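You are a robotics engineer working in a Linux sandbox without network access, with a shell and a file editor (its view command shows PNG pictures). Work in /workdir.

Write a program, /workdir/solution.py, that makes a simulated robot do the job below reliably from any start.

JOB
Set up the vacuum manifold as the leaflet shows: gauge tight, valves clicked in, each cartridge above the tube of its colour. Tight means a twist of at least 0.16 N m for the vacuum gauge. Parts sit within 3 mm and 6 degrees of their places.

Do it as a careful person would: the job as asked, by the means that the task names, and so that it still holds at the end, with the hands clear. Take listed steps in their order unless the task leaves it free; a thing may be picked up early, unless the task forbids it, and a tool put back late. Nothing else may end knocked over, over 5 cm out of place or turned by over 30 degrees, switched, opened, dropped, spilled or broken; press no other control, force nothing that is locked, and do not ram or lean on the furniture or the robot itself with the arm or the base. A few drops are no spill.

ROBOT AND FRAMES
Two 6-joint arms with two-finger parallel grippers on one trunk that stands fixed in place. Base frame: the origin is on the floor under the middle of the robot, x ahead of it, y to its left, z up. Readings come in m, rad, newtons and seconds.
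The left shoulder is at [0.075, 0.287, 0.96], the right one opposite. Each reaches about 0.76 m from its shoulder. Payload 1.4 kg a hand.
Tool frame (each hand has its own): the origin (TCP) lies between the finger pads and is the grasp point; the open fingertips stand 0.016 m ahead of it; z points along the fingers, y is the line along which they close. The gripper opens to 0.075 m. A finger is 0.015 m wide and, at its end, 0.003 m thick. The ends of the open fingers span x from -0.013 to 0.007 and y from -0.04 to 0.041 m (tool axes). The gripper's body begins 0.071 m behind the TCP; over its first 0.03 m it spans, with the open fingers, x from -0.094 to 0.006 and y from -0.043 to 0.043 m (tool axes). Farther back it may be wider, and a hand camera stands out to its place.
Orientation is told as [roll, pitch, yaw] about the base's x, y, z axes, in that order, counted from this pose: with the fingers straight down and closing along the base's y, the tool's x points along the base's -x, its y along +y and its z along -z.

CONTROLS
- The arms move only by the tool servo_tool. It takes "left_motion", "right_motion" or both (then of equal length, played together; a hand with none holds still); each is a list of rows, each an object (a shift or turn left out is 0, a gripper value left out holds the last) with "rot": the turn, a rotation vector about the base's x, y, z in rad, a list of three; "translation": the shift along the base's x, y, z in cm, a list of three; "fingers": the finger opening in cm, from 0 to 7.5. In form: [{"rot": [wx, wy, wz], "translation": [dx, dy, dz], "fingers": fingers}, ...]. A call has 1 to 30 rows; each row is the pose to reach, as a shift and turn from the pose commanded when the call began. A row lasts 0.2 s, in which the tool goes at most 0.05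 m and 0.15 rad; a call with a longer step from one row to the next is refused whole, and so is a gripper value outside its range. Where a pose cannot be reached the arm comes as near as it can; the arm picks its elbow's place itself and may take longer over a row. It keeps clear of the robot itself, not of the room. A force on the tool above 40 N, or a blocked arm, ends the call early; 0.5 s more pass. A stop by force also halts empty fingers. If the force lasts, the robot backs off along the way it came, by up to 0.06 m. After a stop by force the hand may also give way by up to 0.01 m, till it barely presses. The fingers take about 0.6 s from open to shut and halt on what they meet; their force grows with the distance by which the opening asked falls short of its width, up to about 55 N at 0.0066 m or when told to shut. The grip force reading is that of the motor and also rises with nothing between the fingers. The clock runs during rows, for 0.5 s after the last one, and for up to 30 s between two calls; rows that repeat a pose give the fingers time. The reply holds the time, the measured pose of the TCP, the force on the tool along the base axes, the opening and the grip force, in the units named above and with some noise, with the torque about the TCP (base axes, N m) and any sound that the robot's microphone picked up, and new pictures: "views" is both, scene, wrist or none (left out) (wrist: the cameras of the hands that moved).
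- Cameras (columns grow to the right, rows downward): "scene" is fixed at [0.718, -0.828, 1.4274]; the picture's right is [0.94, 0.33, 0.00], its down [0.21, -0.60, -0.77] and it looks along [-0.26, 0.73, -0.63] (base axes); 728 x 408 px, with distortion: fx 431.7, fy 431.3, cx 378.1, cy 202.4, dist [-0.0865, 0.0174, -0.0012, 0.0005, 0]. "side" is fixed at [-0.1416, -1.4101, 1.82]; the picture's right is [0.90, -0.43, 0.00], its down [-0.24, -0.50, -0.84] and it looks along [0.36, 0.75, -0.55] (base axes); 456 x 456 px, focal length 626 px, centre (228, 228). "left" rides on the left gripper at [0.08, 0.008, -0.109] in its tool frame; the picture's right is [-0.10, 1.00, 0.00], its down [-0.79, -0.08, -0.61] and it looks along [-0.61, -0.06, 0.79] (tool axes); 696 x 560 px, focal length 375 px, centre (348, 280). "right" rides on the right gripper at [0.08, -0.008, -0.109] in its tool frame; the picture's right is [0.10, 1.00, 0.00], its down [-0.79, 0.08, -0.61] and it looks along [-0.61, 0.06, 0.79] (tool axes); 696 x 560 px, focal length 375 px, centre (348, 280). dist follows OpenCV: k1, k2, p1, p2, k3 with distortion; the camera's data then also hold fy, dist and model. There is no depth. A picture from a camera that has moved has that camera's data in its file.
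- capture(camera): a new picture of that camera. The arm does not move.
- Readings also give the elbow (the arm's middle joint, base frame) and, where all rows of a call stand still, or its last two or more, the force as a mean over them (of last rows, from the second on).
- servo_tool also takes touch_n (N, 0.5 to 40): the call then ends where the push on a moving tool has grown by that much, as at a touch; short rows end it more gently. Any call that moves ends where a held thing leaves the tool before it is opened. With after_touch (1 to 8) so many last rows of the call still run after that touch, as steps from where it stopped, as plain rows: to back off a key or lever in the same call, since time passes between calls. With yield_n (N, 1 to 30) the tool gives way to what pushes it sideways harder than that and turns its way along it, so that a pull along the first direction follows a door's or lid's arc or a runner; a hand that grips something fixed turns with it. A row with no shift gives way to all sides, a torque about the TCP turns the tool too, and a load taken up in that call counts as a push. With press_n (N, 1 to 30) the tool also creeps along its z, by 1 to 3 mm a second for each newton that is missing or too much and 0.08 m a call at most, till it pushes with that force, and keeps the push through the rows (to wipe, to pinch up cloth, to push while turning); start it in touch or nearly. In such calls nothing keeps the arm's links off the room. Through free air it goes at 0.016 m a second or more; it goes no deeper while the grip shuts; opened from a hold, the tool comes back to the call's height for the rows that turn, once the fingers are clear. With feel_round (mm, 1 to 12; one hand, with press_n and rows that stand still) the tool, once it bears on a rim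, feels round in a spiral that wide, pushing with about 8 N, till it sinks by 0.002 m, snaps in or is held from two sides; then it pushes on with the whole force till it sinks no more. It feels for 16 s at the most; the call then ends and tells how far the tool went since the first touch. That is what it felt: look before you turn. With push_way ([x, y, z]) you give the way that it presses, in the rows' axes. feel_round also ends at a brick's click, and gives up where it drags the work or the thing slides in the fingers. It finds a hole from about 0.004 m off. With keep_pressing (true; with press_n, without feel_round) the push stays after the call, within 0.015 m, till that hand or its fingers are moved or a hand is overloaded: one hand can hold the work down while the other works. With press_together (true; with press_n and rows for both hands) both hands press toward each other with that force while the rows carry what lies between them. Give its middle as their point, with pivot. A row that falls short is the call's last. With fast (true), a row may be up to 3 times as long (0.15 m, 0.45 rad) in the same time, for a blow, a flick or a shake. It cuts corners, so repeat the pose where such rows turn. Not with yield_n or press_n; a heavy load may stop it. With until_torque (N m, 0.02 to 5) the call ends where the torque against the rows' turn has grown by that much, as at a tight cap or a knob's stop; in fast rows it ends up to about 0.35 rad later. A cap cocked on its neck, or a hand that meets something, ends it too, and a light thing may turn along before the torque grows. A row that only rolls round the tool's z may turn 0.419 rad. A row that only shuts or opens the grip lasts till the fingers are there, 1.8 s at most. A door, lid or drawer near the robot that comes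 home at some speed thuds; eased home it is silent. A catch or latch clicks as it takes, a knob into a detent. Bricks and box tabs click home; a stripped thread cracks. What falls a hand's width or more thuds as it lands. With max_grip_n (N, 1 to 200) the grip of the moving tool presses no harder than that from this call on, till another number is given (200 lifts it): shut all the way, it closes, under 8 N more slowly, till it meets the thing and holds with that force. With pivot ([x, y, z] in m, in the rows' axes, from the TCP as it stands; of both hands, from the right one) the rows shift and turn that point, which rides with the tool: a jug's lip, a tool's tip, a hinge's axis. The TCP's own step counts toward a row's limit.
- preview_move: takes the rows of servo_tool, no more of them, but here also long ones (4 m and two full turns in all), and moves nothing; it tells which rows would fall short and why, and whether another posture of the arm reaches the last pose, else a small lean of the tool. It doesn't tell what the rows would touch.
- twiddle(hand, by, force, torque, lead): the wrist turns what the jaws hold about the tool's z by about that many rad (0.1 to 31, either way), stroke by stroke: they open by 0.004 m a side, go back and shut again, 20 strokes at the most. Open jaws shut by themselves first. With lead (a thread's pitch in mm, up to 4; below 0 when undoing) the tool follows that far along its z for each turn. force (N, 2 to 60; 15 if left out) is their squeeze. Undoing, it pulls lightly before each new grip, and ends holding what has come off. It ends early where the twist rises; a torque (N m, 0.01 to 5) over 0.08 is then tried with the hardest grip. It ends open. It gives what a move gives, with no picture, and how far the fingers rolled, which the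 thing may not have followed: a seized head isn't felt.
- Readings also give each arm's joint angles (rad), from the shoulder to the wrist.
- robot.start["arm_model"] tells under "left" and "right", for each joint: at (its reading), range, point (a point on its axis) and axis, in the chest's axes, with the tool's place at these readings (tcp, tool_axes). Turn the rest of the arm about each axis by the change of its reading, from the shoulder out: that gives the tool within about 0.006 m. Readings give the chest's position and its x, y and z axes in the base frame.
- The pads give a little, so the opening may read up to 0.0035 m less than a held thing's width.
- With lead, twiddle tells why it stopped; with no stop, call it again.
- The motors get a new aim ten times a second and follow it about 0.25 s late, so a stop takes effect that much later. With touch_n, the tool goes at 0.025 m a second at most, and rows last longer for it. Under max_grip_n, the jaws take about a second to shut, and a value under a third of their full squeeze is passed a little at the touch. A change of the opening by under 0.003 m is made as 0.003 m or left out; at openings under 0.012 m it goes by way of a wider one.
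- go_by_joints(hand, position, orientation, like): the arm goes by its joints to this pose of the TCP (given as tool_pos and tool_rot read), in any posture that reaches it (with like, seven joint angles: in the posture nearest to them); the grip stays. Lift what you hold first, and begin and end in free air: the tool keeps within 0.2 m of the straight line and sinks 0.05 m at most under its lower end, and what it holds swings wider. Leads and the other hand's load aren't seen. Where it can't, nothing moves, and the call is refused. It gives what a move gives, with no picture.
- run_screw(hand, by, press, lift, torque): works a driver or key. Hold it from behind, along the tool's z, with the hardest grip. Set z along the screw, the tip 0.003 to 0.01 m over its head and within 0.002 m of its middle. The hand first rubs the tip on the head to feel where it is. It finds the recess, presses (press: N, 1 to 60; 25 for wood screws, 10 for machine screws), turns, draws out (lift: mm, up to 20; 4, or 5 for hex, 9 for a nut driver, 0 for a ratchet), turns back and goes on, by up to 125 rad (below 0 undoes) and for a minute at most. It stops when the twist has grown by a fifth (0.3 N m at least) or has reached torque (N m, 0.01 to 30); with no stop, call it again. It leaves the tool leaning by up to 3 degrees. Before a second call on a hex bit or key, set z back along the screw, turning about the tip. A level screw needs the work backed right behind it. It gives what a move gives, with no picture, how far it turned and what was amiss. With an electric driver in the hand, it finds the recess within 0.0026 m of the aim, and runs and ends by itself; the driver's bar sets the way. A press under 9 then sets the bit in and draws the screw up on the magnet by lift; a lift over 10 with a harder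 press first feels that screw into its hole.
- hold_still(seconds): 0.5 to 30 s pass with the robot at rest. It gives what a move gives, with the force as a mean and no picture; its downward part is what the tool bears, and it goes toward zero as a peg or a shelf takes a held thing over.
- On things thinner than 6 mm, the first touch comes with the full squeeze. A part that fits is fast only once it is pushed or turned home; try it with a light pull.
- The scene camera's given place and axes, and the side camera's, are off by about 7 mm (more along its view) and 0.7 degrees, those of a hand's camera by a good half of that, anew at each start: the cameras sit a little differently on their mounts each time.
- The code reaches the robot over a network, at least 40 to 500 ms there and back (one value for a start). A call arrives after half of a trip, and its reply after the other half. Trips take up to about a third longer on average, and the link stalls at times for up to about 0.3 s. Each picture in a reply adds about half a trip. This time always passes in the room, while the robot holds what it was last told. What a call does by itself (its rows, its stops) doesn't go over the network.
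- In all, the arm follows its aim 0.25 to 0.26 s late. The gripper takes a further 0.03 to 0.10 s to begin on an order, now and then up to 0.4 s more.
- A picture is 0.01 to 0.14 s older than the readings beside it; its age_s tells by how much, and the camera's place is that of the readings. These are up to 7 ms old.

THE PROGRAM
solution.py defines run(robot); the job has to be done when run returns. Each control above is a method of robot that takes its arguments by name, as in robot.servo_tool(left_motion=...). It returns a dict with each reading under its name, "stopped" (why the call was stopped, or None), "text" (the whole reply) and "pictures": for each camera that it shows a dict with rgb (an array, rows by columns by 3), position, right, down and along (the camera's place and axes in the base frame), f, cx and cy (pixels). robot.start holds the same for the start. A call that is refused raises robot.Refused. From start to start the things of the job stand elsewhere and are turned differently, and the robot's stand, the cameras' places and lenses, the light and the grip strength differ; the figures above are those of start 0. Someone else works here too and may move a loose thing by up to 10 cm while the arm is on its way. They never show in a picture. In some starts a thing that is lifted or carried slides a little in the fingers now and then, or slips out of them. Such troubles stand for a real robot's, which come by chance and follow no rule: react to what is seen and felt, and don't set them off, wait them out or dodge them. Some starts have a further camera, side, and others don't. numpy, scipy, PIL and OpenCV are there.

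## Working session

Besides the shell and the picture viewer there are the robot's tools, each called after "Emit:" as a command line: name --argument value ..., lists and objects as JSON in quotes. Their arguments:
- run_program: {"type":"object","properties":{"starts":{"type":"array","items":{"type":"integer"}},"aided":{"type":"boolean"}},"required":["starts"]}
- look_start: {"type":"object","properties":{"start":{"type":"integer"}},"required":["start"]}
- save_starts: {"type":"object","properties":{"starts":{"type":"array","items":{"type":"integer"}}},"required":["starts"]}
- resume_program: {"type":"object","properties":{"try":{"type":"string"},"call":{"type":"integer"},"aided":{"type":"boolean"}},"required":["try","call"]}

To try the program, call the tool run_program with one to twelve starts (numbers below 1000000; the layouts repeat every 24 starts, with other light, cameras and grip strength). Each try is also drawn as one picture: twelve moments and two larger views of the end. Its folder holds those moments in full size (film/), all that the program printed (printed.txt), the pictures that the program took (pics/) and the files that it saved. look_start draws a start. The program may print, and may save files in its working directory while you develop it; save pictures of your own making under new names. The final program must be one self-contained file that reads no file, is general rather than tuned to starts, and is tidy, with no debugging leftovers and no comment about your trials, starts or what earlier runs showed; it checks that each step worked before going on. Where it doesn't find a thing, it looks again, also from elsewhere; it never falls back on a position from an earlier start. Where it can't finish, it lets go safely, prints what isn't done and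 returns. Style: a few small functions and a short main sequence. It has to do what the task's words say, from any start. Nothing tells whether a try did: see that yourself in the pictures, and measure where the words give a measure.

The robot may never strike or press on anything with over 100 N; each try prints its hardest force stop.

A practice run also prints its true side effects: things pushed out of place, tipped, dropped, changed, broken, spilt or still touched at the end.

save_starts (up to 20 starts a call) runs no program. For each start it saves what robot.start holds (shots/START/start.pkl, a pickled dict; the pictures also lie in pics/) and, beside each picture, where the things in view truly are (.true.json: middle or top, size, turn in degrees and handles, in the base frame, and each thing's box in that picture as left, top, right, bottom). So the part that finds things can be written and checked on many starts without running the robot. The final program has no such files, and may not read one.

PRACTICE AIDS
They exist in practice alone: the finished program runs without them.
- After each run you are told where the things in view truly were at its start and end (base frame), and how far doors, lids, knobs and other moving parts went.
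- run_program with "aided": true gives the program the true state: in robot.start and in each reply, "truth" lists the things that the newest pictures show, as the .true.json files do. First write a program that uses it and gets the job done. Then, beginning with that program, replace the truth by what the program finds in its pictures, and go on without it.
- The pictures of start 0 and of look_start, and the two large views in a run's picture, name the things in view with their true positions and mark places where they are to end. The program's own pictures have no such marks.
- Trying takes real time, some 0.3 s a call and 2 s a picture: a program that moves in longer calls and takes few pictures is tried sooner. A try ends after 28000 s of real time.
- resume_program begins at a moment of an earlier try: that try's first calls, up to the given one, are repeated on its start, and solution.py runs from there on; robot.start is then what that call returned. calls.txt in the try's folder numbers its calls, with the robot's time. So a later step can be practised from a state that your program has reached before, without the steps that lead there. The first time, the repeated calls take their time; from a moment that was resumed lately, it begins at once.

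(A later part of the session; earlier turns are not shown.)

```bash
cd /workdir; ls; wc -l src/*.py src_bak1/*.py dev/*.py; cat src/a_geometry.py src/b_*.py
```

```text
dev
pics
runs
shots
solution.py
src
src_bak1
start0
v
   145 src/a_geometry.py
   114 src/b_shapes.py
    86 src/c_parts.py
   307 src/d_vision.py
    58 src/d_vision2.py
    72 src/d_vision3.py
   172 src/e_arms.py
    74 src/f_room.py
   121 src/g_grasp.py
    97 src/h_bench.py
   197 src/i_handling.py
    18 src/j_job.py
   144 src_bak1/a_geometry.py
   114 src_bak1/b_shapes.py
    86 src_bak1/c_parts.py
   297 src_bak1/d_vision.py
    58 src_bak1/d_vision2.py
    72 src_bak1/d_vision3.py
   146 src_bak1/e_arms.py
    74 src_bak1/f_room.py
   121 src_bak1/g_grasp.py
    97 src_bak1/h_bench.py
   197 src_bak1/i_handling.py
    18 src_bak1/j_job.py
    42 dev/ba.py
    31 dev/base0.py
     6 dev/build.py
  1424 dev/core.py
    11 dev/data.py
     2 dev/ed.py
    33 dev/expA.py
    34 dev/expB.py
    16 dev/expC.py
    36 dev/expD.py
     7 dev/expE.py
    28 dev/expF.py
    22 dev/expG.py
    24 dev/expH.py
    12 dev/expI.py
    24 dev/fake.py
    68 dev/fit.py
    14 dev/geo1.py
    13 dev/geo2.py
    20 dev/geo3.py
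    19 dev/geo4.py
    22 dev/geo5.py
    50 dev/geo6.py
    45 dev/geo7.py
    21 dev/geo8.py
    15 dev/geo9.py
    13 dev/hard.py
    21 dev/hard2.py
    55 dev/harness.py
    15 dev/job.py
    88 dev/k.py
    21 dev/kin0.py
    11 dev/lanes.py
    25 dev/meas.py
    17 dev/mont.py
    17 dev/plans.py
     6 dev/plans0.py
    11 dev/refit.py
    41 dev/sfm.py
    43 dev/shapes0.py
     5 dev/stack.py
    14 dev/stock.py
    10 dev/stock2.py
    58 dev/survey_opt.py
    12 dev/t.py
    14 dev/t2.py
     8 dev/t3.py
     7 dev/t4.py
     9 dev/t5.py
     9 dev/t6.py
    14 dev/t7.py
    66 dev/util.py
    12 dev/vw.py
  5546 total
"""Sets up the vacuum manifold with both arms, guided by the hand cameras."""
import itertools
from collections import Counter, namedtuple
from contextlib import suppress
from functools import cached_property, partial
from operator import itemgetter

import cv2
import numpy as np
from scipy.sparse.csgraph import dijkstra
from scipy.spatial import ConvexHull
from scipy.spatial.distance import cdist
from scipy.spatial.transform import Rotation

MM = 0.001
TABLE = 0.74
UP = np.array([0.0, 0.0, 1.0])
inv, norm = np.linalg.inv, np.linalg.norm


# ---------------------------------------------------------------- poses

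def shift(x=0.0, y=0.0, z=0.0):
    T = np.eye(4)
    T[:3, 3] = x, y, z
    return T


def turn(x=0.0, y=0.0, z=0.0):
    T = np.eye(4)
    T[:3, :3] = cv2.Rodrigues(np.array([x, y, z], float))[0]
    return T


def frame(x_axis, z_axis, origin):
    z = unit(z_axis)
    y = unit(np.cross(z, x_axis))
    T = shift(*origin)
    T[:3, :3] = np.column_stack([np.cross(y, z), y, z])
    return T


def unit(v):
    return v / np.maximum(norm(v, axis=-1, keepdims=True), 1e-12)


def apply(T, points):
    return np.asarray(points) @ T[:3, :3].T + T[:3, 3]


def rotvec(T):
    return Rotation.from_matrix(T[:3, :3]).as_rotvec()


def nudge(six):
    return shift(*six[:3]) @ turn(*six[3:])


def blend(A, B, part):
    origin = A[:3, 3] + part * (B[:3, 3] - A[:3, 3])
    return shift(*origin) @ turn(*part * rotvec(B @ inv(A))) @ shift(*-A[:3, 3]) @ A


def adjoint(T):
    """Turns a small motion (shift, turn) in the axes of T into one in the base frame."""
    R = T[:3, :3]
    return np.block([[R, np.cross(T[:3, 3], R.T).T], [np.zeros((3, 3)), R]])


def heading(v):
    return np.arctan2(v[1], v[0])


# ---------------------------------------------------------------- kinematics

SIGN = {"left": 1, "right": -1}
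LOWER = np.array([-2.583, -1.535, 0.30, -1.535, 0.035, -2.059])
UPPER = np.array([3.019, 2.059, 3.054, 1.535, 3.106, 2.059])
STIFFNESS = np.array([80.0, 80.0, 80.0, 10.0, 10.0, 10.0])
UPPER_ARM, FOREARM, WRIST, HAND = 0.264, (0.245, 0.06), 0.074, (0.044, 0.1663)
LINK_MASSES = ((1, 1.4, (0, 0, 0.13)), (2, 1.0, (0.12, 0, 0.055)), (3, 0.45, (0, 0, -0.05)),
               (4, 0.4, (0, 0, -0.02)), (6, 0.75, (-0.035, 0, -0.09)))
DOWN = np.diag([-1.0, 1.0, -1.0, 1.0])


def shoulder(side):
    return np.array([0.06, 0.3 * SIGN[side], 0.96])


def links(side, q):
    """The frames of the six joints and of the tool."""
    s, half = SIGN[side], np.pi / 2
    steps = (shift(*shoulder(side)) @ turn(z=-s * q[0]), shift(x=0.02) @ turn(y=q[1]),
             shift(z=UPPER_ARM) @ turn(y=q[2] - half), shift(FOREARM[0], 0, FOREARM[1]) @ turn(y=q[3] - half),
             shift(z=-WRIST) @ turn(x=s * (q[4] - half)), turn(z=s * q[5]), shift(-HAND[0], 0, -HAND[1]) @ DOWN)
    return list(itertools.accumulate(steps, np.matmul))


def forward(side, q):
    return links(side, q)[-1]


def inverse(side, T):
    """The joint angles for a tool pose, or None where it is out of reach."""
    s = SIGN[side]
    w = T[:3, 3] - HAND[0] * T[:3, 0] - HAND[1] * T[:3, 2] - shoulder(side)
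    M = turn(z=-heading(w)) @ T @ DOWN
    pitch = np.arctan2(M[0, 2], M[2, 2])
    r, z = np.hypot(w[0], w[1]) - 0.02 + WRIST * np.sin(pitch), w[2] + WRIST * np.cos(pitch)
    a, b = UPPER_ARM, np.hypot(*FOREARM)
    cosine = (r * r + z * z - a * a - b * b) / (2 * a * b)
    if abs(cosine) > 1:
        return None
    bend = np.arccos(cosine)
    q2 = np.arctan2(r, z) - np.arctan2(b * np.sin(bend), a + b * cosine)
    q3 = bend + heading(FOREARM)
    return np.array([-s * heading(w), q2, q3, pitch - q2 - q3 + np.pi,
                     np.pi / 2 - s * np.arcsin(np.clip(M[1, 2], -1, 1)), s * np.arctan2(M[1, 0], M[1, 1])])


def screws(side, q):
    """The motion (shift at the base's origin, turn) that each joint gives; one column a joint."""
    s, frames = SIGN[side], links(side, q)
    local = ((0, 0, -s), (0, 1, 0), (0, 1, 0), (0, 1, 0), (s, 0, 0), (0, 0, s))
    axes = np.array([T[:3, :3] @ axis for T, axis in zip(frames, local)])
    return np.hstack([np.cross([T[:3, 3] for T in frames[:6]], axes), axes]).T


def torques(side, q, force, point):
    return screws(side, q).T @ np.r_[force, np.cross(point, force)]


def gravity(side, q):
    frames, S, load = links(side, q), screws(side, q), np.zeros(6)
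    for link, mass, centre in LINK_MASSES:
        x, y, _ = apply(frames[link], centre)
        load[:link + 1] += 9.81 * mass * (S.T @ [0, 0, -1, -y, x, 0])[:link + 1]
    return load


def joint_readings(side, reply):
    """The joint angles of a reply, made finer by the tool's position."""
    q = np.delete(reply[side + "_joint angles"], 2)
    tip, S = forward(side, q)[:3, 3], screws(side, q)
    return q + np.linalg.lstsq(S[:3] + np.cross(S[3:].T, tip).T, reply[side + "_tool_pos"] - tip, rcond=None)[0]


# ---------------------------------------------------------------- shapes (figures in mm)

class Shape:
    """Convex solids, for hiding and clearance, and the edges that a picture shows of them.

    Each edge has a look: the picture channel that rises towards the edge's inner side.
    """

    def __init__(self, name="", clear=False):
        self.name, self.clear, self.solids, self.lines, self.rounds, self.rings = name, clear, [], [], [], []

    def solid(self, corners, look=None):
        corners = np.array(corners, float) * MM
        hull = ConvexHull(corners)
        planes = np.unique(hull.equations.round(6), axis=0)
        self.solids.append((planes, corners[hull.vertices]))
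        on = np.abs(corners @ planes[:, :3].T + planes[:, 3]) < 0.005 * MM
        for i, j in itertools.combinations(hull.vertices if look else (), 2):
            faces = planes[on[i] & on[j], :3]
            if len(faces) == 2 and faces[0] @ faces[1] < 0.97:
                self.lines.append((corners[i], corners[j], faces, look))
        return self

    def box(self, xs, ys, zs, look=None, bevel=0):
        cuts = ((bevel, 0), (0, bevel)) if bevel else ((0, 0),)
        return self.solid([(x - np.sign(x) * u, y - np.sign(y) * v, z)
                           for x in xs for y in ys for z in zs for u, v in cuts], look)

    def wires(self, xs, ys, zs):
        """The edges of a box of glass."""
        self.lines += [(a, b, np.vstack([np.eye(3), -np.eye(3), faces]), "any")
                       for a, b, faces, _ in Shape().box(xs, ys, zs, "any").lines]
        return self

    def round(self, profile, look=None, at=np.eye(4)):
        """A convex solid of revolution, from its (radius, z) profile."""
        self.solid(apply(at, [(r * MM * np.cos(a), r * MM * np.sin(a), z * MM) for r, z in profile
                              for a in np.arange(12) * np.pi / 6]) / MM)
        if look:
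            self.rounds.append((np.array(profile) * MM, at, look))
        return self

    def ring(self, x, y, z, radius, look):
        self.rings.append((np.array([x, y, z]) * MM, radius * MM, look))
        return self

    @cached_property
    def bounds(self):
        corners = np.vstack([corners for _, corners in self.solids])
        return np.array([corners.min(0), corners.max(0)])

    @cached_property
    def skin(self):
        """Points all over its surface; they lie closer on small solids."""
        patches = []
        for _, corners in self.solids:
            step = np.clip(norm(np.ptp(corners, axis=0)) / 10, 3 * MM, 14 * MM)
            points = np.vstack([corners] + [mesh(corners[face], step / 2) for face in ConvexHull(corners).simplices])
            patches += [corners, points[np.unique((points / step).round(), axis=0, return_index=True)[1]]]
        return np.unique(np.vstack(patches), axis=0)

    def may_hide(self, eye, points):
        rays, middle = points - eye, self.bounds.mean(0) - eye
        along = (rays @ middle / (rays ** 2).sum(1)).clip(0, 1)
        return not self.clear and (norm(rays * along[:, None] - middle, axis=1) < norm(np.ptp(self.bounds, axis=0)) / 2).any()

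    def edges(self, eye, step):
        """Yields points, tangents, outward directions and the look of the edges seen from eye."""
        for a, b, faces, look in self.lines:
            facing = faces @ unit(eye - (a + b) / 2)
            if facing.max() > 0.05 and norm(b - a) > step:
                points, out = np.linspace(a, b, 2 * int(norm(b - a) / step) + 1)[1::2], faces.sum(0)
                top = faces[:, 2].argmax()
                if look != "light":
                    yield points, b - a, out, look if facing.min() < 0 else "any"
                elif faces[top, 2] > 0.4 and facing[top] > 0.05:
                    yield points, b - a, out - (out @ faces[top]) * faces[top], look
        for centre, radius, look in self.rings:
            out = circle(max(10, int(2 * np.pi * radius / step)))
            if unit(eye - centre)[2] > 0.2:
                yield centre + radius * out, np.cross(UP, out), out, look
        for profile, at, look in self.rounds:
            for points, tangents, out in outline(profile, apply(inv(at), eye), step):
                yield apply(at, points), tangents @ at[:3, :3].T, out @ at[:3, :3].T, look


def mesh(triangle, step):
    count = int(norm(np.ptp(triangle, axis=0)) / step) + 1
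    return np.array([(i, j, count - i - j) for i in range(count + 1) for j in range(count + 1 - i)]) @ triangle / count


def circle(count):
    angles = np.arange(count) * 2 * np.pi / count
    return np.column_stack([np.cos(angles), np.sin(angles), 0 * angles])


def outline(profile, eye, step):
    """The silhouette of a convex solid of revolution: its flanks and parts of its rims."""
    slopes = [(0, -1)] + [unit(np.array([z1 - z0, r0 - r1])) for (r0, z0), (r1, z1) in zip(profile, profile[1:])] + [(0, 1)]
    for (r0, z0), (r1, z1), (nr, nz) in zip(profile, profile[1:], slopes[1:]):
        cosine = (r0 - nz / nr * (eye[2] - z0)) / max(np.hypot(eye[0], eye[1]), 1e-9)
        for way in (1, -1) if abs(cosine) < 1 else ():
            angle = heading(eye) + way * np.arccos(cosine)
            out = np.array([np.cos(angle), np.sin(angle), 0])
            a, b = r0 * out + z0 * UP, r1 * out + z1 * UP
            yield np.linspace(a, b, 2 * max(1, int(norm(b - a) / step)) + 1)[1::2], b - a, nr * out + nz * UP
    for (r, z), below, above in zip(profile, slopes, slopes[1:]):
        out = circle(max(10, int(2 * np.pi * r / step)))
        points = r * out + z * UP
        one, other = (nr * out + nz * UP for nr, nz in (below, above))
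        rim = ((eye - points) * one).sum(1) * ((eye - points) * other).sum(1) < 0
        yield points[rim], np.cross(UP, out)[rim], (one + other)[rim]
```

```bash
cd /workdir; cat src/c_parts.py; cat src/d_vision.py
```

```text
def finger(s):
    pad = [(x, s * y, z) for x, y, z in ((6, 0, 16), (6, 2.2, 16), (-4, 0, 16), (-4, 2.2, 16), (6.5, 0.6, -15),
                                         (6.5, 7.5, -15), (-28, 0.6, -15), (-28, 7.5, -15))]
    middle = [(x, s * y, z) for x, y, z in ((6.5, 0.6, -15), (6.5, 7.5, -15), (-28, 0.6, -15), (-28, 7.5, -15),
                                            (7, 2, -42), (7, 21, -42), (-56, 2, -42), (-56, 21, -42))]
    root = [(x, s * y, z) for x, y, z in ((7, 2, -42), (7, 21, -42), (-56, 2, -42), (-56, 21, -42), (7, 2, -56), (7, 25, -56),
                                          (-94, 2, -54), (-94, 25, -54), (7, 2, -71), (7, 25, -71), (-94, 2, -71), (-94, 25, -71))]
    return Shape().solid(pad, "dark").solid(middle).solid(root)


FINGERS = {s: finger(s) for s in (1, -1)}
PALM = Shape().box((-94, 7), (-43, 43), (-92, -62))
LINKS = {6: Shape().box((-97, 9), (-46, 46), (-95, -60)).round([(34, -198), (34, -92)], at=shift(-44 * MM))
         .solid([(x, y, z) for x, z in ((88, -97), (104, -119), (83, -135), (67, -114)) for y in (-30, 30)])
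         .box((-15, 75), (-13, 13), (-125, -109)),
         3: Shape().box((-45, 58), (-40, 40), (-112, 36)).box((30, 92), (-32, 32), (-106, -42)), 2: Shape().box((-40, 245), (-42, 42), (-10, 95))}
MOUNTS = {side: frame(np.array([-0.0975 * s, 0.9952, 0]), np.array([-0.6087, -0.0597 * s, 0.7912]), (0.08, 0.008 * s, -0.109))
          for side, s in SIGN.items()}
COLOURS = ("red", "yellow", "green", "blue", "purple")
PLACES = np.arange(-60, 61, 30)


def tank_shape():
    tank, nozzle = Shape("tank", clear=True), shift(z=41.7 * MM) @ turn(y=np.pi / 2)
    tank.box((-130, 130), (-47.5, 47.5), (0, 11)).box((-116, -43), (-47.7, -47.5), (16, 31), "yellow")
    tank.wires((-130, 130), (-47.5, 47.5), (5, 109)).wires((-122, 122), (-39.5, 39.5), (11, 109))
    for s in (1, -1):
        tank.box((-130, 130), (s * 39.5, s * 47.5), (0, 109)).box((s * 122, s * 130), (-47.5, 47.5), (0, 109))
        tank.ring(s * 116.2, 33.6, 3, 9.4, "dark").ring(s * 116.2, -33.6, 3, 9.4, "dark")
    return tank.round([(10.8, 130), (10.8, 142)], "red", nozzle).round([(3.7, 142), (3.7, 160)], "red", nozzle)


def rack_shape():
    rack = Shape("rack").box((-120.5, 120.5), (-38, 38), (0, 3.6), "light", bevel=6)
    rack.box((-90, 90), (-16, 16), (46, 52), "any").box((-85, 85), (-15, 15), (3.6, 10), "any")
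    rack.box((90, 100), (-16, 16), (3.6, 92), "any").box((-100, -90), (-16, 16), (3.6, 92), "any")
    for x in PLACES:
        rack.ring(x, 0, 52, 8.3, "any")
    return rack


def cover_shape():
    cover, stud = Shape("cover").box((-135, 135), (-52.5, 52.5), (26, 34), "light"), shift(110 * MM)
    cover.box((-80, 80), (-13, 13), (34, 51), "any").box((-121, 121), (-38.5, 38.5), (0, 26))
    for x in PLACES:
        cover.ring(x, 0, 51, 2.55, "dark")
    return cover.round([(7.9, 34), (7.9, 42)], "yellow", stud).round([(3.9, 42), (3.9, 50.5)], "yellow", stud)


def stand_shape():
    stand = Shape("stand").box((-105, 105), (-75, 75), (0, 20), "any", bevel=2)
    for x, y in STAND_HOLES:
        stand.ring(x, y, 20, 2.5, "dark")
    return stand


def tube_shape(colour):
    return Shape(colour + " tube").round([(3, 0), (6, 2.5), (7.9, 7), (8, 78)], colour)


def cartridge_shape(colour):
    cartridge = Shape(colour + " cartridge").round([(1, 0), (2.2, 1.5), (2.3, 10)], colour)
    cartridge.round([(6.1, 10.2), (7.05, 14.7)], colour).round([(7.05, 14.7), (7.05, 30.7)], "light")
    return cartridge.round([(7.05, 30.7), (7.05, 71.3)], colour).round([(9.8, 71.3), (9.8, 73)], colour)


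def leaflet_shape():
    sheet = Shape("leaflet").solid([(x, y, z) for x, z in ((0, 0), (175, 300), (240, 0)) for y in (-211, 211)])
    face, foot, slope = np.array([-0.87, 0, 0.5]), np.array([0, 211, 3]) * MM, np.array([50, 0, 87]) * MM
    sheet.lines.append((foot, foot * (1, -1, 1), np.array([face, -UP]), "light"))
    for corner in foot, foot * (1, -1, 1):
        sheet.lines.append((corner, corner + slope, np.array([face, 0.3 * unit(corner) - face]), "light"))
    return sheet


STAND_HOLES = list(itertools.product(range(-80, 81, 40), (-52, 52)))
TANK, RACK, COVER, STAND, LEAFLET = tank_shape(), rack_shape(), cover_shape(), stand_shape(), leaflet_shape()
TUBES, CARTRIDGES = [tube_shape(c) for c in COLOURS], [cartridge_shape(c) for c in COLOURS]
VALVE = Shape("valve").round([(1, 0), (2.2, 1.5), (2.35, 9)], "dark").round([(6.8, 9.1), (6.8, 31)], "dark")
SLIM = [*TUBES, *CARTRIDGES, VALVE]
GAUGE = (Shape("gauge").round([(8.4, 0), (8.4, 14)], "yellow").round([(17.8, 14), (17.8, 29)], "dark")
         .ring(0, 0, 30, 16.3, "light"))
KIT = [COVER, RACK, TANK, STAND, LEAFLET, GAUGE, *TUBES, *CARTRIDGES, *[VALVE] * 5]
SLOTS = [shift(x * MM, 0, 4 * MM) for x in range(-80, 81, 40)]


# ---------------------------------------------------------------- pictures

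HUES = {"red": (0.82, -0.40, -0.42), "yellow": (0.55, 0.24, -0.79), "green": (-0.50, 0.81, -0.31),
        "blue": (-0.62, -0.15, 0.77), "purple": (0.20, -0.78, 0.58)}
STAND_DOUBT = np.array([1e-4, 1e-4, 0.01, 0.02, 0.02, 1e-4])
MOUNT_DOUBT = np.r_[0.003, 0.003, 0.006, [0.006] * 3]
OFFSET_DOUBT = np.array([0.04, 0.02, 0.02, 0.08, 0.04, 0.04])
SAG_DOUBT = np.array([0.003, 0.001, 0.002, 0.008, 0.008, 0.008])
PLAY_DOUBT = np.full(6, 0.002)
RESIDUE_DOUBT = np.full(6, 0.0012)


class Calibration:
    """How the robot truly stands against its readings: its lean, the cameras' mounts, the joints' errors."""

    doubt = np.r_[STAND_DOUBT, np.tile(np.r_[MOUNT_DOUBT, OFFSET_DOUBT, SAG_DOUBT, PLAY_DOUBT], 2)]
    first = {"left": 6, "right": 30}

    def __init__(self):
        self.values = np.zeros(len(self.doubt))

    def stand(self):
        return nudge(self.values[:6])

    def mount(self, side):
        return MOUNTS[side] @ nudge(self.values[self.first[side]:][:6])

    def error(self, side, terms):
        return terms @ self.values[self.first[side] + 6:][:18]


def error_terms(side, q, play):
    return np.hstack([np.eye(6), np.diag(gravity(side, q)), np.diag(play)])


class View:
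    """A hand camera's picture with the arm's joint readings."""

    def __init__(self, calibration, side, picture, q, play, gap):
        self.calibration, self.side, self.gap = calibration, side, gap
        self.rgb, self.f = cv2.GaussianBlur(balanced(np.asarray(picture["rgb"])), (0, 0), 0.6), picture["f"]
        self.centre = np.array([picture["cx"], picture["cy"]]) - 0.5
        self.q, self.terms, self.residue, self.blockers = q, error_terms(side, q, play), np.zeros(6), []
        self.fingers = [Thing(FINGERS[s], shift(y=s * gap / 2), FIXED, holder=self) for s in (1, -1)]
        self.update()

    def update(self):
        self.joints = self.q + self.calibration.error(self.side, self.terms) + self.residue
        self.pose = self.calibration.stand() @ forward(self.side, self.joints)
        self.camera = self.pose @ self.calibration.mount(self.side)

    def project(self, points):
        p = apply(inv(self.camera), points)
        return p[..., :2] / np.maximum(p[..., 2:], 0.01) * self.f + self.centre

    def rays(self, pixels):
        return unit(np.column_stack([(pixels - self.centre) / self.f, np.ones(len(pixels))]) @ self.camera[:3, :3].T)

    def shows(self, points, others=(), held=False):
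        """Which of the points are in the picture, and hidden by neither the hand nor the other things."""
        pixels = self.project(points)
        shown = ((pixels > 3) & (pixels < np.array(self.rgb.shape[1::-1]) - 4)).all(-1)
        if not held:
            shown[shown] = self.free[tuple(pixels[shown].astype(int).T[::-1])] > 0
        for other in [*others, *self.blockers, *self.fingers * held]:
            shown[shown] = ~other.hides(self.camera[:3, 3], points[shown])
        return shown

    def sample(self, pixels):
        x, y = np.moveaxis(pixels.astype(np.float32), -1, 0)
        return cv2.remap(self.rgb, x, y, cv2.INTER_LINEAR, borderMode=cv2.BORDER_REPLICATE).astype(np.float32)

    def beside(self, things, above=0.0):
        """The mask of where the things' solids that rise above a height are not."""
        mask = np.ones(self.rgb.shape[:2], np.uint8)
        for thing in things:
            for corners in (apply(thing.pose, corners) for _, corners in thing.shape.solids if not thing.shape.clear):
                if corners[:, 2].max() > above and apply(inv(self.camera), corners)[:, 2].max() > 0:
                    cv2.fillConvexPoly(mask, cv2.convexHull(self.project(corners).astype(np.int32)), 0)
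        return mask

    @cached_property
    def free(self):
        """Where the hand itself doesn't hide the scene."""
        return cv2.erode(self.beside(self.fingers + [Thing(PALM, self.pose)]), np.ones((9, 9), np.uint8))


def channel(rgb, look):
    r, g, b = cv2.split(rgb)
    if look in HUES:
        along, across = (cv2.transform(rgb, np.array([way])) for way in (HUES[look], unit(np.cross(HUES[look], [1, 1, 1]))))
        return np.maximum(along - 1.1 * np.abs(across), 0)
    return cv2.min(cv2.min(r, g), b) - 2 * cv2.max(cv2.max(r, g), b) if look == "dark" else (r + g + b) / 3


def balanced(rgb):
    """The picture without its colour cast: most of what is bright in it is grey or white."""
    pixels = rgb[::4, ::4].reshape(-1, 3) + 1.0
    grey = pixels.mean(1, keepdims=True)
    cast = np.median((pixels / grey)[grey[:, 0] >= np.percentile(grey, 60)], axis=0)
    return cv2.transform(rgb, np.diag(1 / cast))


# ---------------------------------------------------------------- fitting shapes to pictures

FIXED = np.full(6, 1e-6)
UPRIGHT = np.array([0.02, 0.02, 0.0002, 0.001, 0.001, 0.2])
UNSURE = np.array([0.02, 0.02, 0.01, 0.02, 0.02, 0.2])
SEATED = np.array([0.001, 0.001, 0.001, 0.02, 0.02, 0.01])
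KNOWN = np.array([0.001, 0.001, 0.0002, 0.001, 0.001, 0.004])
LOOSE = np.array([0.01, 0.01, 0.01, 0.15, 0.15, 0.15])


class Thing:
    """A shape with its pose: in the base frame, or in that of the tool or thing that holds it."""

    lost = suspect = fast = False
    match = seen = 0

    def __init__(self, shape, local, doubt=UPRIGHT, holder=None):
        self.shape, self.local, self.doubt, self.holder = shape, local, doubt, holder

    @property
    def mounted(self):
        return isinstance(self.holder, Thing)

    @property
    def known(self):
        return not self.lost and (not self.mounted or self.holder.known)

    @property
    def pose(self):
        return self.holder.pose @ self.local if self.holder else self.local

    @property
    def centre(self):
        return apply(self.pose, self.shape.bounds.mean(0))

    def distance(self, points, reach=0.05):
        """How far the points are from its solids, up to reach; below zero inside."""
        points, distances = apply(inv(self.pose), points), np.full(len(points), reach)
        near = ((points > self.shape.bounds[0] - reach) & (points < self.shape.bounds[1] + reach)).all(1)
        for planes, _ in self.shape.solids if near.any() else ():
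            distances[near] = np.minimum(distances[near], (planes[:, :3] @ points[near].T + planes[:, 3:]).max(0))
        return distances

    def rate(self, matches, looks):
        """Notes how much of its edges the pictures bear out; each look counts about alike."""
        counts = {look: np.sum(looks == look) for look in set(looks)}
        weights = np.array([1 / (counts[look] + 0.03 * len(looks)) for look in looks])
        self.seen, self.match = len(looks), weights @ matches / max(weights.sum(), 1e-9)

    def hides(self, eye, points):
        back = inv(self.pose)
        eye, points = apply(back, eye), apply(back, points)
        hidden = np.zeros(len(points), bool)
        for planes, _ in self.shape.solids if self.shape.may_hide(eye, points) else ():
            start = points @ planes[:, :3].T + planes[:, 3] + 0.15 * MM
            rate = (eye - points) @ planes[:, :3].T
            cross = -start / np.where(np.abs(rate) < 1e-9, 1e-9, rate)
            hidden |= np.where(rate < 0, cross, 0).max(1).clip(0) < np.where(rate >= 0, cross, 1).min(1).clip(max=1)
        return hidden


def visible_edges(view, thing, others):
    """Points on the thing's edges that the view shows, their inward normals in the picture, their looks."""
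    T, eye = thing.pose, view.camera[:3, 3]
    step = 3.5 * norm(T[:3, 3] - eye) / view.f
    parts = [(np.hstack(np.broadcast_arrays(p, t, o)), [look] * len(p))
             for p, t, o, look in thing.shape.edges(apply(inv(T), eye), step)]
    rows = np.vstack([np.zeros((0, 9))] + [p[0] for p in parts])
    looks = np.array([look for p in parts for look in p[1]], str)
    points = apply(T, rows[:, :3])
    pixels = view.project(points)
    along, out = (view.project(points + 1e-4 * unit(rows[:, k:k + 3]) @ T[:3, :3].T) - pixels for k in (3, 6))
    normals = unit(along[:, ::-1] * [1, -1])
    normals *= -np.sign((normals * out).sum(1))[:, None]
    keep = view.shows(points, {thing, *others}, thing.holder is view)
    return points[keep], normals[keep], looks[keep]


def edge_offsets(view, points, normals, looks, reach):
    """How far along its normal the picture shows each edge, and how distinct it is (0 to 1)."""
    steps = np.arange(-np.ceil(reach) - 2, np.ceil(reach) + 2.1, 0.5)
    offsets, strengths = np.zeros(len(points)), np.zeros(len(points))
    for look in set(looks):
        k = looks == look
        line = view.project(points[k])[:, None] + normals[k, None] * steps[:, None]
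        aside = normals[k, None, ::-1] * [1, -1]
        rgb = sum(view.sample(line + d * aside) for d in (-1, 0, 1)) / 3
        values, level = channel(rgb, look), channel(rgb, "light")[:, 2:-2] + 20
        slope = (values[:, 3:-1] - values[:, 1:-3]) / np.sqrt(level * 100)
        slope = np.abs(slope) if look == "any" else slope
        peaks = (slope[:, 1:-1] >= slope[:, :-2]) & (slope[:, 1:-1] > slope[:, 2:])
        merit = peaks * np.minimum(slope[:, 1:-1], 0.25) * np.exp(-(steps[3:-3] / (reach + 0.5)) ** 2)
        best, row = merit.argmax(1), np.arange(k.sum())
        a, b, c = (slope[row, best + i] for i in range(3))
        offsets[k] = steps[3:-3][best] + 0.25 * np.clip((c - a) / np.maximum(2 * b - a - c, 1e-6), -1, 1)
        strengths[k] = (merit.max(1) > 0) * np.clip((b - 0.015) / 0.04, 0, 1)
    return offsets, strengths


def edge_equations(view, thing, others, reach):
    """Equations for the thing's motion against the camera: rows, misses (px), weights and matches."""
    points, normals, looks = visible_edges(view, thing, others)
    if thing.shape.clear:
        apart = cv2.erode(view.beside(others), None, iterations=int(reach) + 3)
        keep = (looks != "any") | (apart[tuple(view.project(points).astype(int).T[::-1])] > 0)
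        points, normals, looks = points[keep], normals[keep], looks[keep]
    offsets, strengths = edge_offsets(view, points, normals, looks, reach)
    p = apply(inv(view.camera), points)
    slope = np.column_stack([normals, -(normals * p[:, :2]).sum(1) / p[:, 2]]) * view.f / p[:, 2:]
    slope = slope @ view.camera[:3, :3].T
    weights = strengths * np.where(looks == "any", 0.4, 1) * min(1, 150 / max(len(points), 1))
    return np.hstack([slope, np.cross(points, slope)]), offsets, weights, strengths * (np.abs(offsets) < 1.3), looks


def link_equations(one, other, pixels, other_pixels):
    """The same for features that two views share: their rays have to meet."""
    a, b = one.rays(pixels), other.rays(other_pixels)
    base, across = other.camera[:3, 3] - one.camera[:3, 3], np.cross(a, b)
    depth = ((np.cross(base, b) * across).sum(1) / (across ** 2).sum(1).clip(1e-6)).clip(0.15, 2)
    slope = unit(across) * one.f / depth[:, None] / 1.5
    points = one.camera[:3, 3] + a * depth[:, None]
    return np.hstack([slope, np.cross(points, slope)]), slope @ base, np.full(len(a), min(1, 30 / len(a)))


def adjust(views, things, reaches=(6, 4, 3, 2, 1.5, 1.5), others=(), shared=(), calibrate=False, slack=1.0):
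    """Fits the things' poses, the views' residues and, if asked, the arms' calibrations to the pictures."""
    calibrations = [views[0].calibration] if calibrate else []
    doubts = ([(c, c.doubt) for c in calibrations] + [(v, RESIDUE_DOUBT * slack) for v in views]
              + [(t, t.doubt) for t in things])
    ends = np.cumsum([len(doubt) for _, doubt in doubts])
    span = {owner: slice(end - len(doubt), end) for (owner, doubt), end in zip(doubts, ends)}
    prior = 1 / np.concatenate([doubt for _, doubt in doubts]) ** 2
    x = np.concatenate([c.values for c in calibrations] + [v.residue for v in views] + [np.zeros(6 * len(things))])
    pivots = {t: np.eye(4) if isinstance(t.holder, View) else shift(*apply(t.local, t.shape.bounds.mean(0))) for t in things}
    guesses = {thing: inv(pivots[thing]) @ thing.local for thing in things}

    def motion(owner, camera=False):
        """How the tool or camera of a view, or a thing, moves with the unknowns."""
        M = np.zeros((6, len(x)))
        if isinstance(owner, Thing):
            M = motion(owner.holder) if owner.holder in span or isinstance(owner.holder, Thing) else M
            if owner in span:
                M[:, span[owner]] = adjoint(owner.pose @ inv(owner.local) @ pivots[owner])
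            return M
        M[:, span[owner]] = S = adjoint(owner.calibration.stand()) @ screws(owner.side, owner.joints)
        if calibrate:
            first = Calibration.first[owner.side]
            M[:, :6], M[:, first:first + 24] = np.eye(6), np.hstack([adjoint(owner.camera) * camera, S @ owner.terms])
        return M

    for reach in reaches:
        cameras = {view: motion(view, True) for view in views}
        blocks = [(cameras[a] - cameras[b], *link_equations(a, b, *pixels)) for a, b, *pixels in shared]
        for thing in things:
            found = {view: edge_equations(view, thing, [*things, *others], reach) for view in views}
            blocks += [(motion(thing) - cameras[view], *equations[:3]) for view, equations in found.items()]
            thing.rate(*(np.concatenate([equations[k] for equations in found.values()]) for k in (3, 4)))
        for view in views if calibrate else ():
            blocks += [(motion(finger) - cameras[view], *edge_equations(view, finger, (), 2 * reach)[:3])
                       for finger in view.fingers]
        step = robust_step(blocks, prior, x, 0.2 + 0.25 * reach)
        x = x + step
        for calibration in calibrations:
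            calibration.values = x[span[calibration]]
        for view in views:
            view.residue = x[span[view]]
            view.update()
        for thing in things:
            thing.local = pivots[thing] @ nudge(x[span[thing]]) @ guesses[thing]


def robust_step(blocks, prior, x, spread):
    step = np.zeros(len(x))
    for width in (3 * spread, 1.7 * spread, spread, spread):
        H, g = np.diag(prior), -prior * x
        for M, rows, misses, weights in blocks:
            w = weights / (1 + ((misses - rows @ (M @ step)) / width) ** 2) ** 1.5 / (2 * spread) ** 2
            H += M.T @ ((rows.T * w) @ rows) @ M
            g += M.T @ (rows.T @ (w * misses))
        step = np.linalg.solve(H, g)
    return step


def shared_features(views):
    """Pairs of views with the pixels of the features that both show."""
    sift, found, pairs = cv2.SIFT_create(1500, contrastThreshold=0.015), [], []
    for view in views:
        keys, codes = sift.detectAndCompute(cv2.cvtColor(view.rgb, cv2.COLOR_RGB2GRAY), cv2.erode(view.free, np.ones((25, 25))))
        if len(keys) > 20:
            found.append((view, np.array([key.pt for key in keys]) - 0.25, np.sqrt(codes / codes.sum(1, keepdims=True))))
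    for (one, here, codes), (other, there, other_codes) in itertools.combinations(found, 2):
        distance = np.sqrt(np.maximum(2 - 2 * codes @ other_codes.T, 0))
        best, (first, second) = distance.argmin(1), np.partition(distance, 1, axis=1)[:, :2].T
        good = (first < 0.8 * second) & (distance.argmin(0)[best] == np.arange(len(best)))
        a, b = here[good], there[best[good]]
        near = np.abs(link_equations(one, other, a, b)[1]) < 50 if len(a) else []
        if np.sum(near) >= 12:
            a, b = a[near], b[near]
            _, good = cv2.findEssentialMat(a, b, one.f, tuple(one.centre), cv2.RANSAC, 0.99, 1.0, 200)
            if good is not None and good.sum() >= 10:
                pairs.append((one, other, a[good.ravel() > 0], b[good.ravel() > 0]))
    return pairs
```

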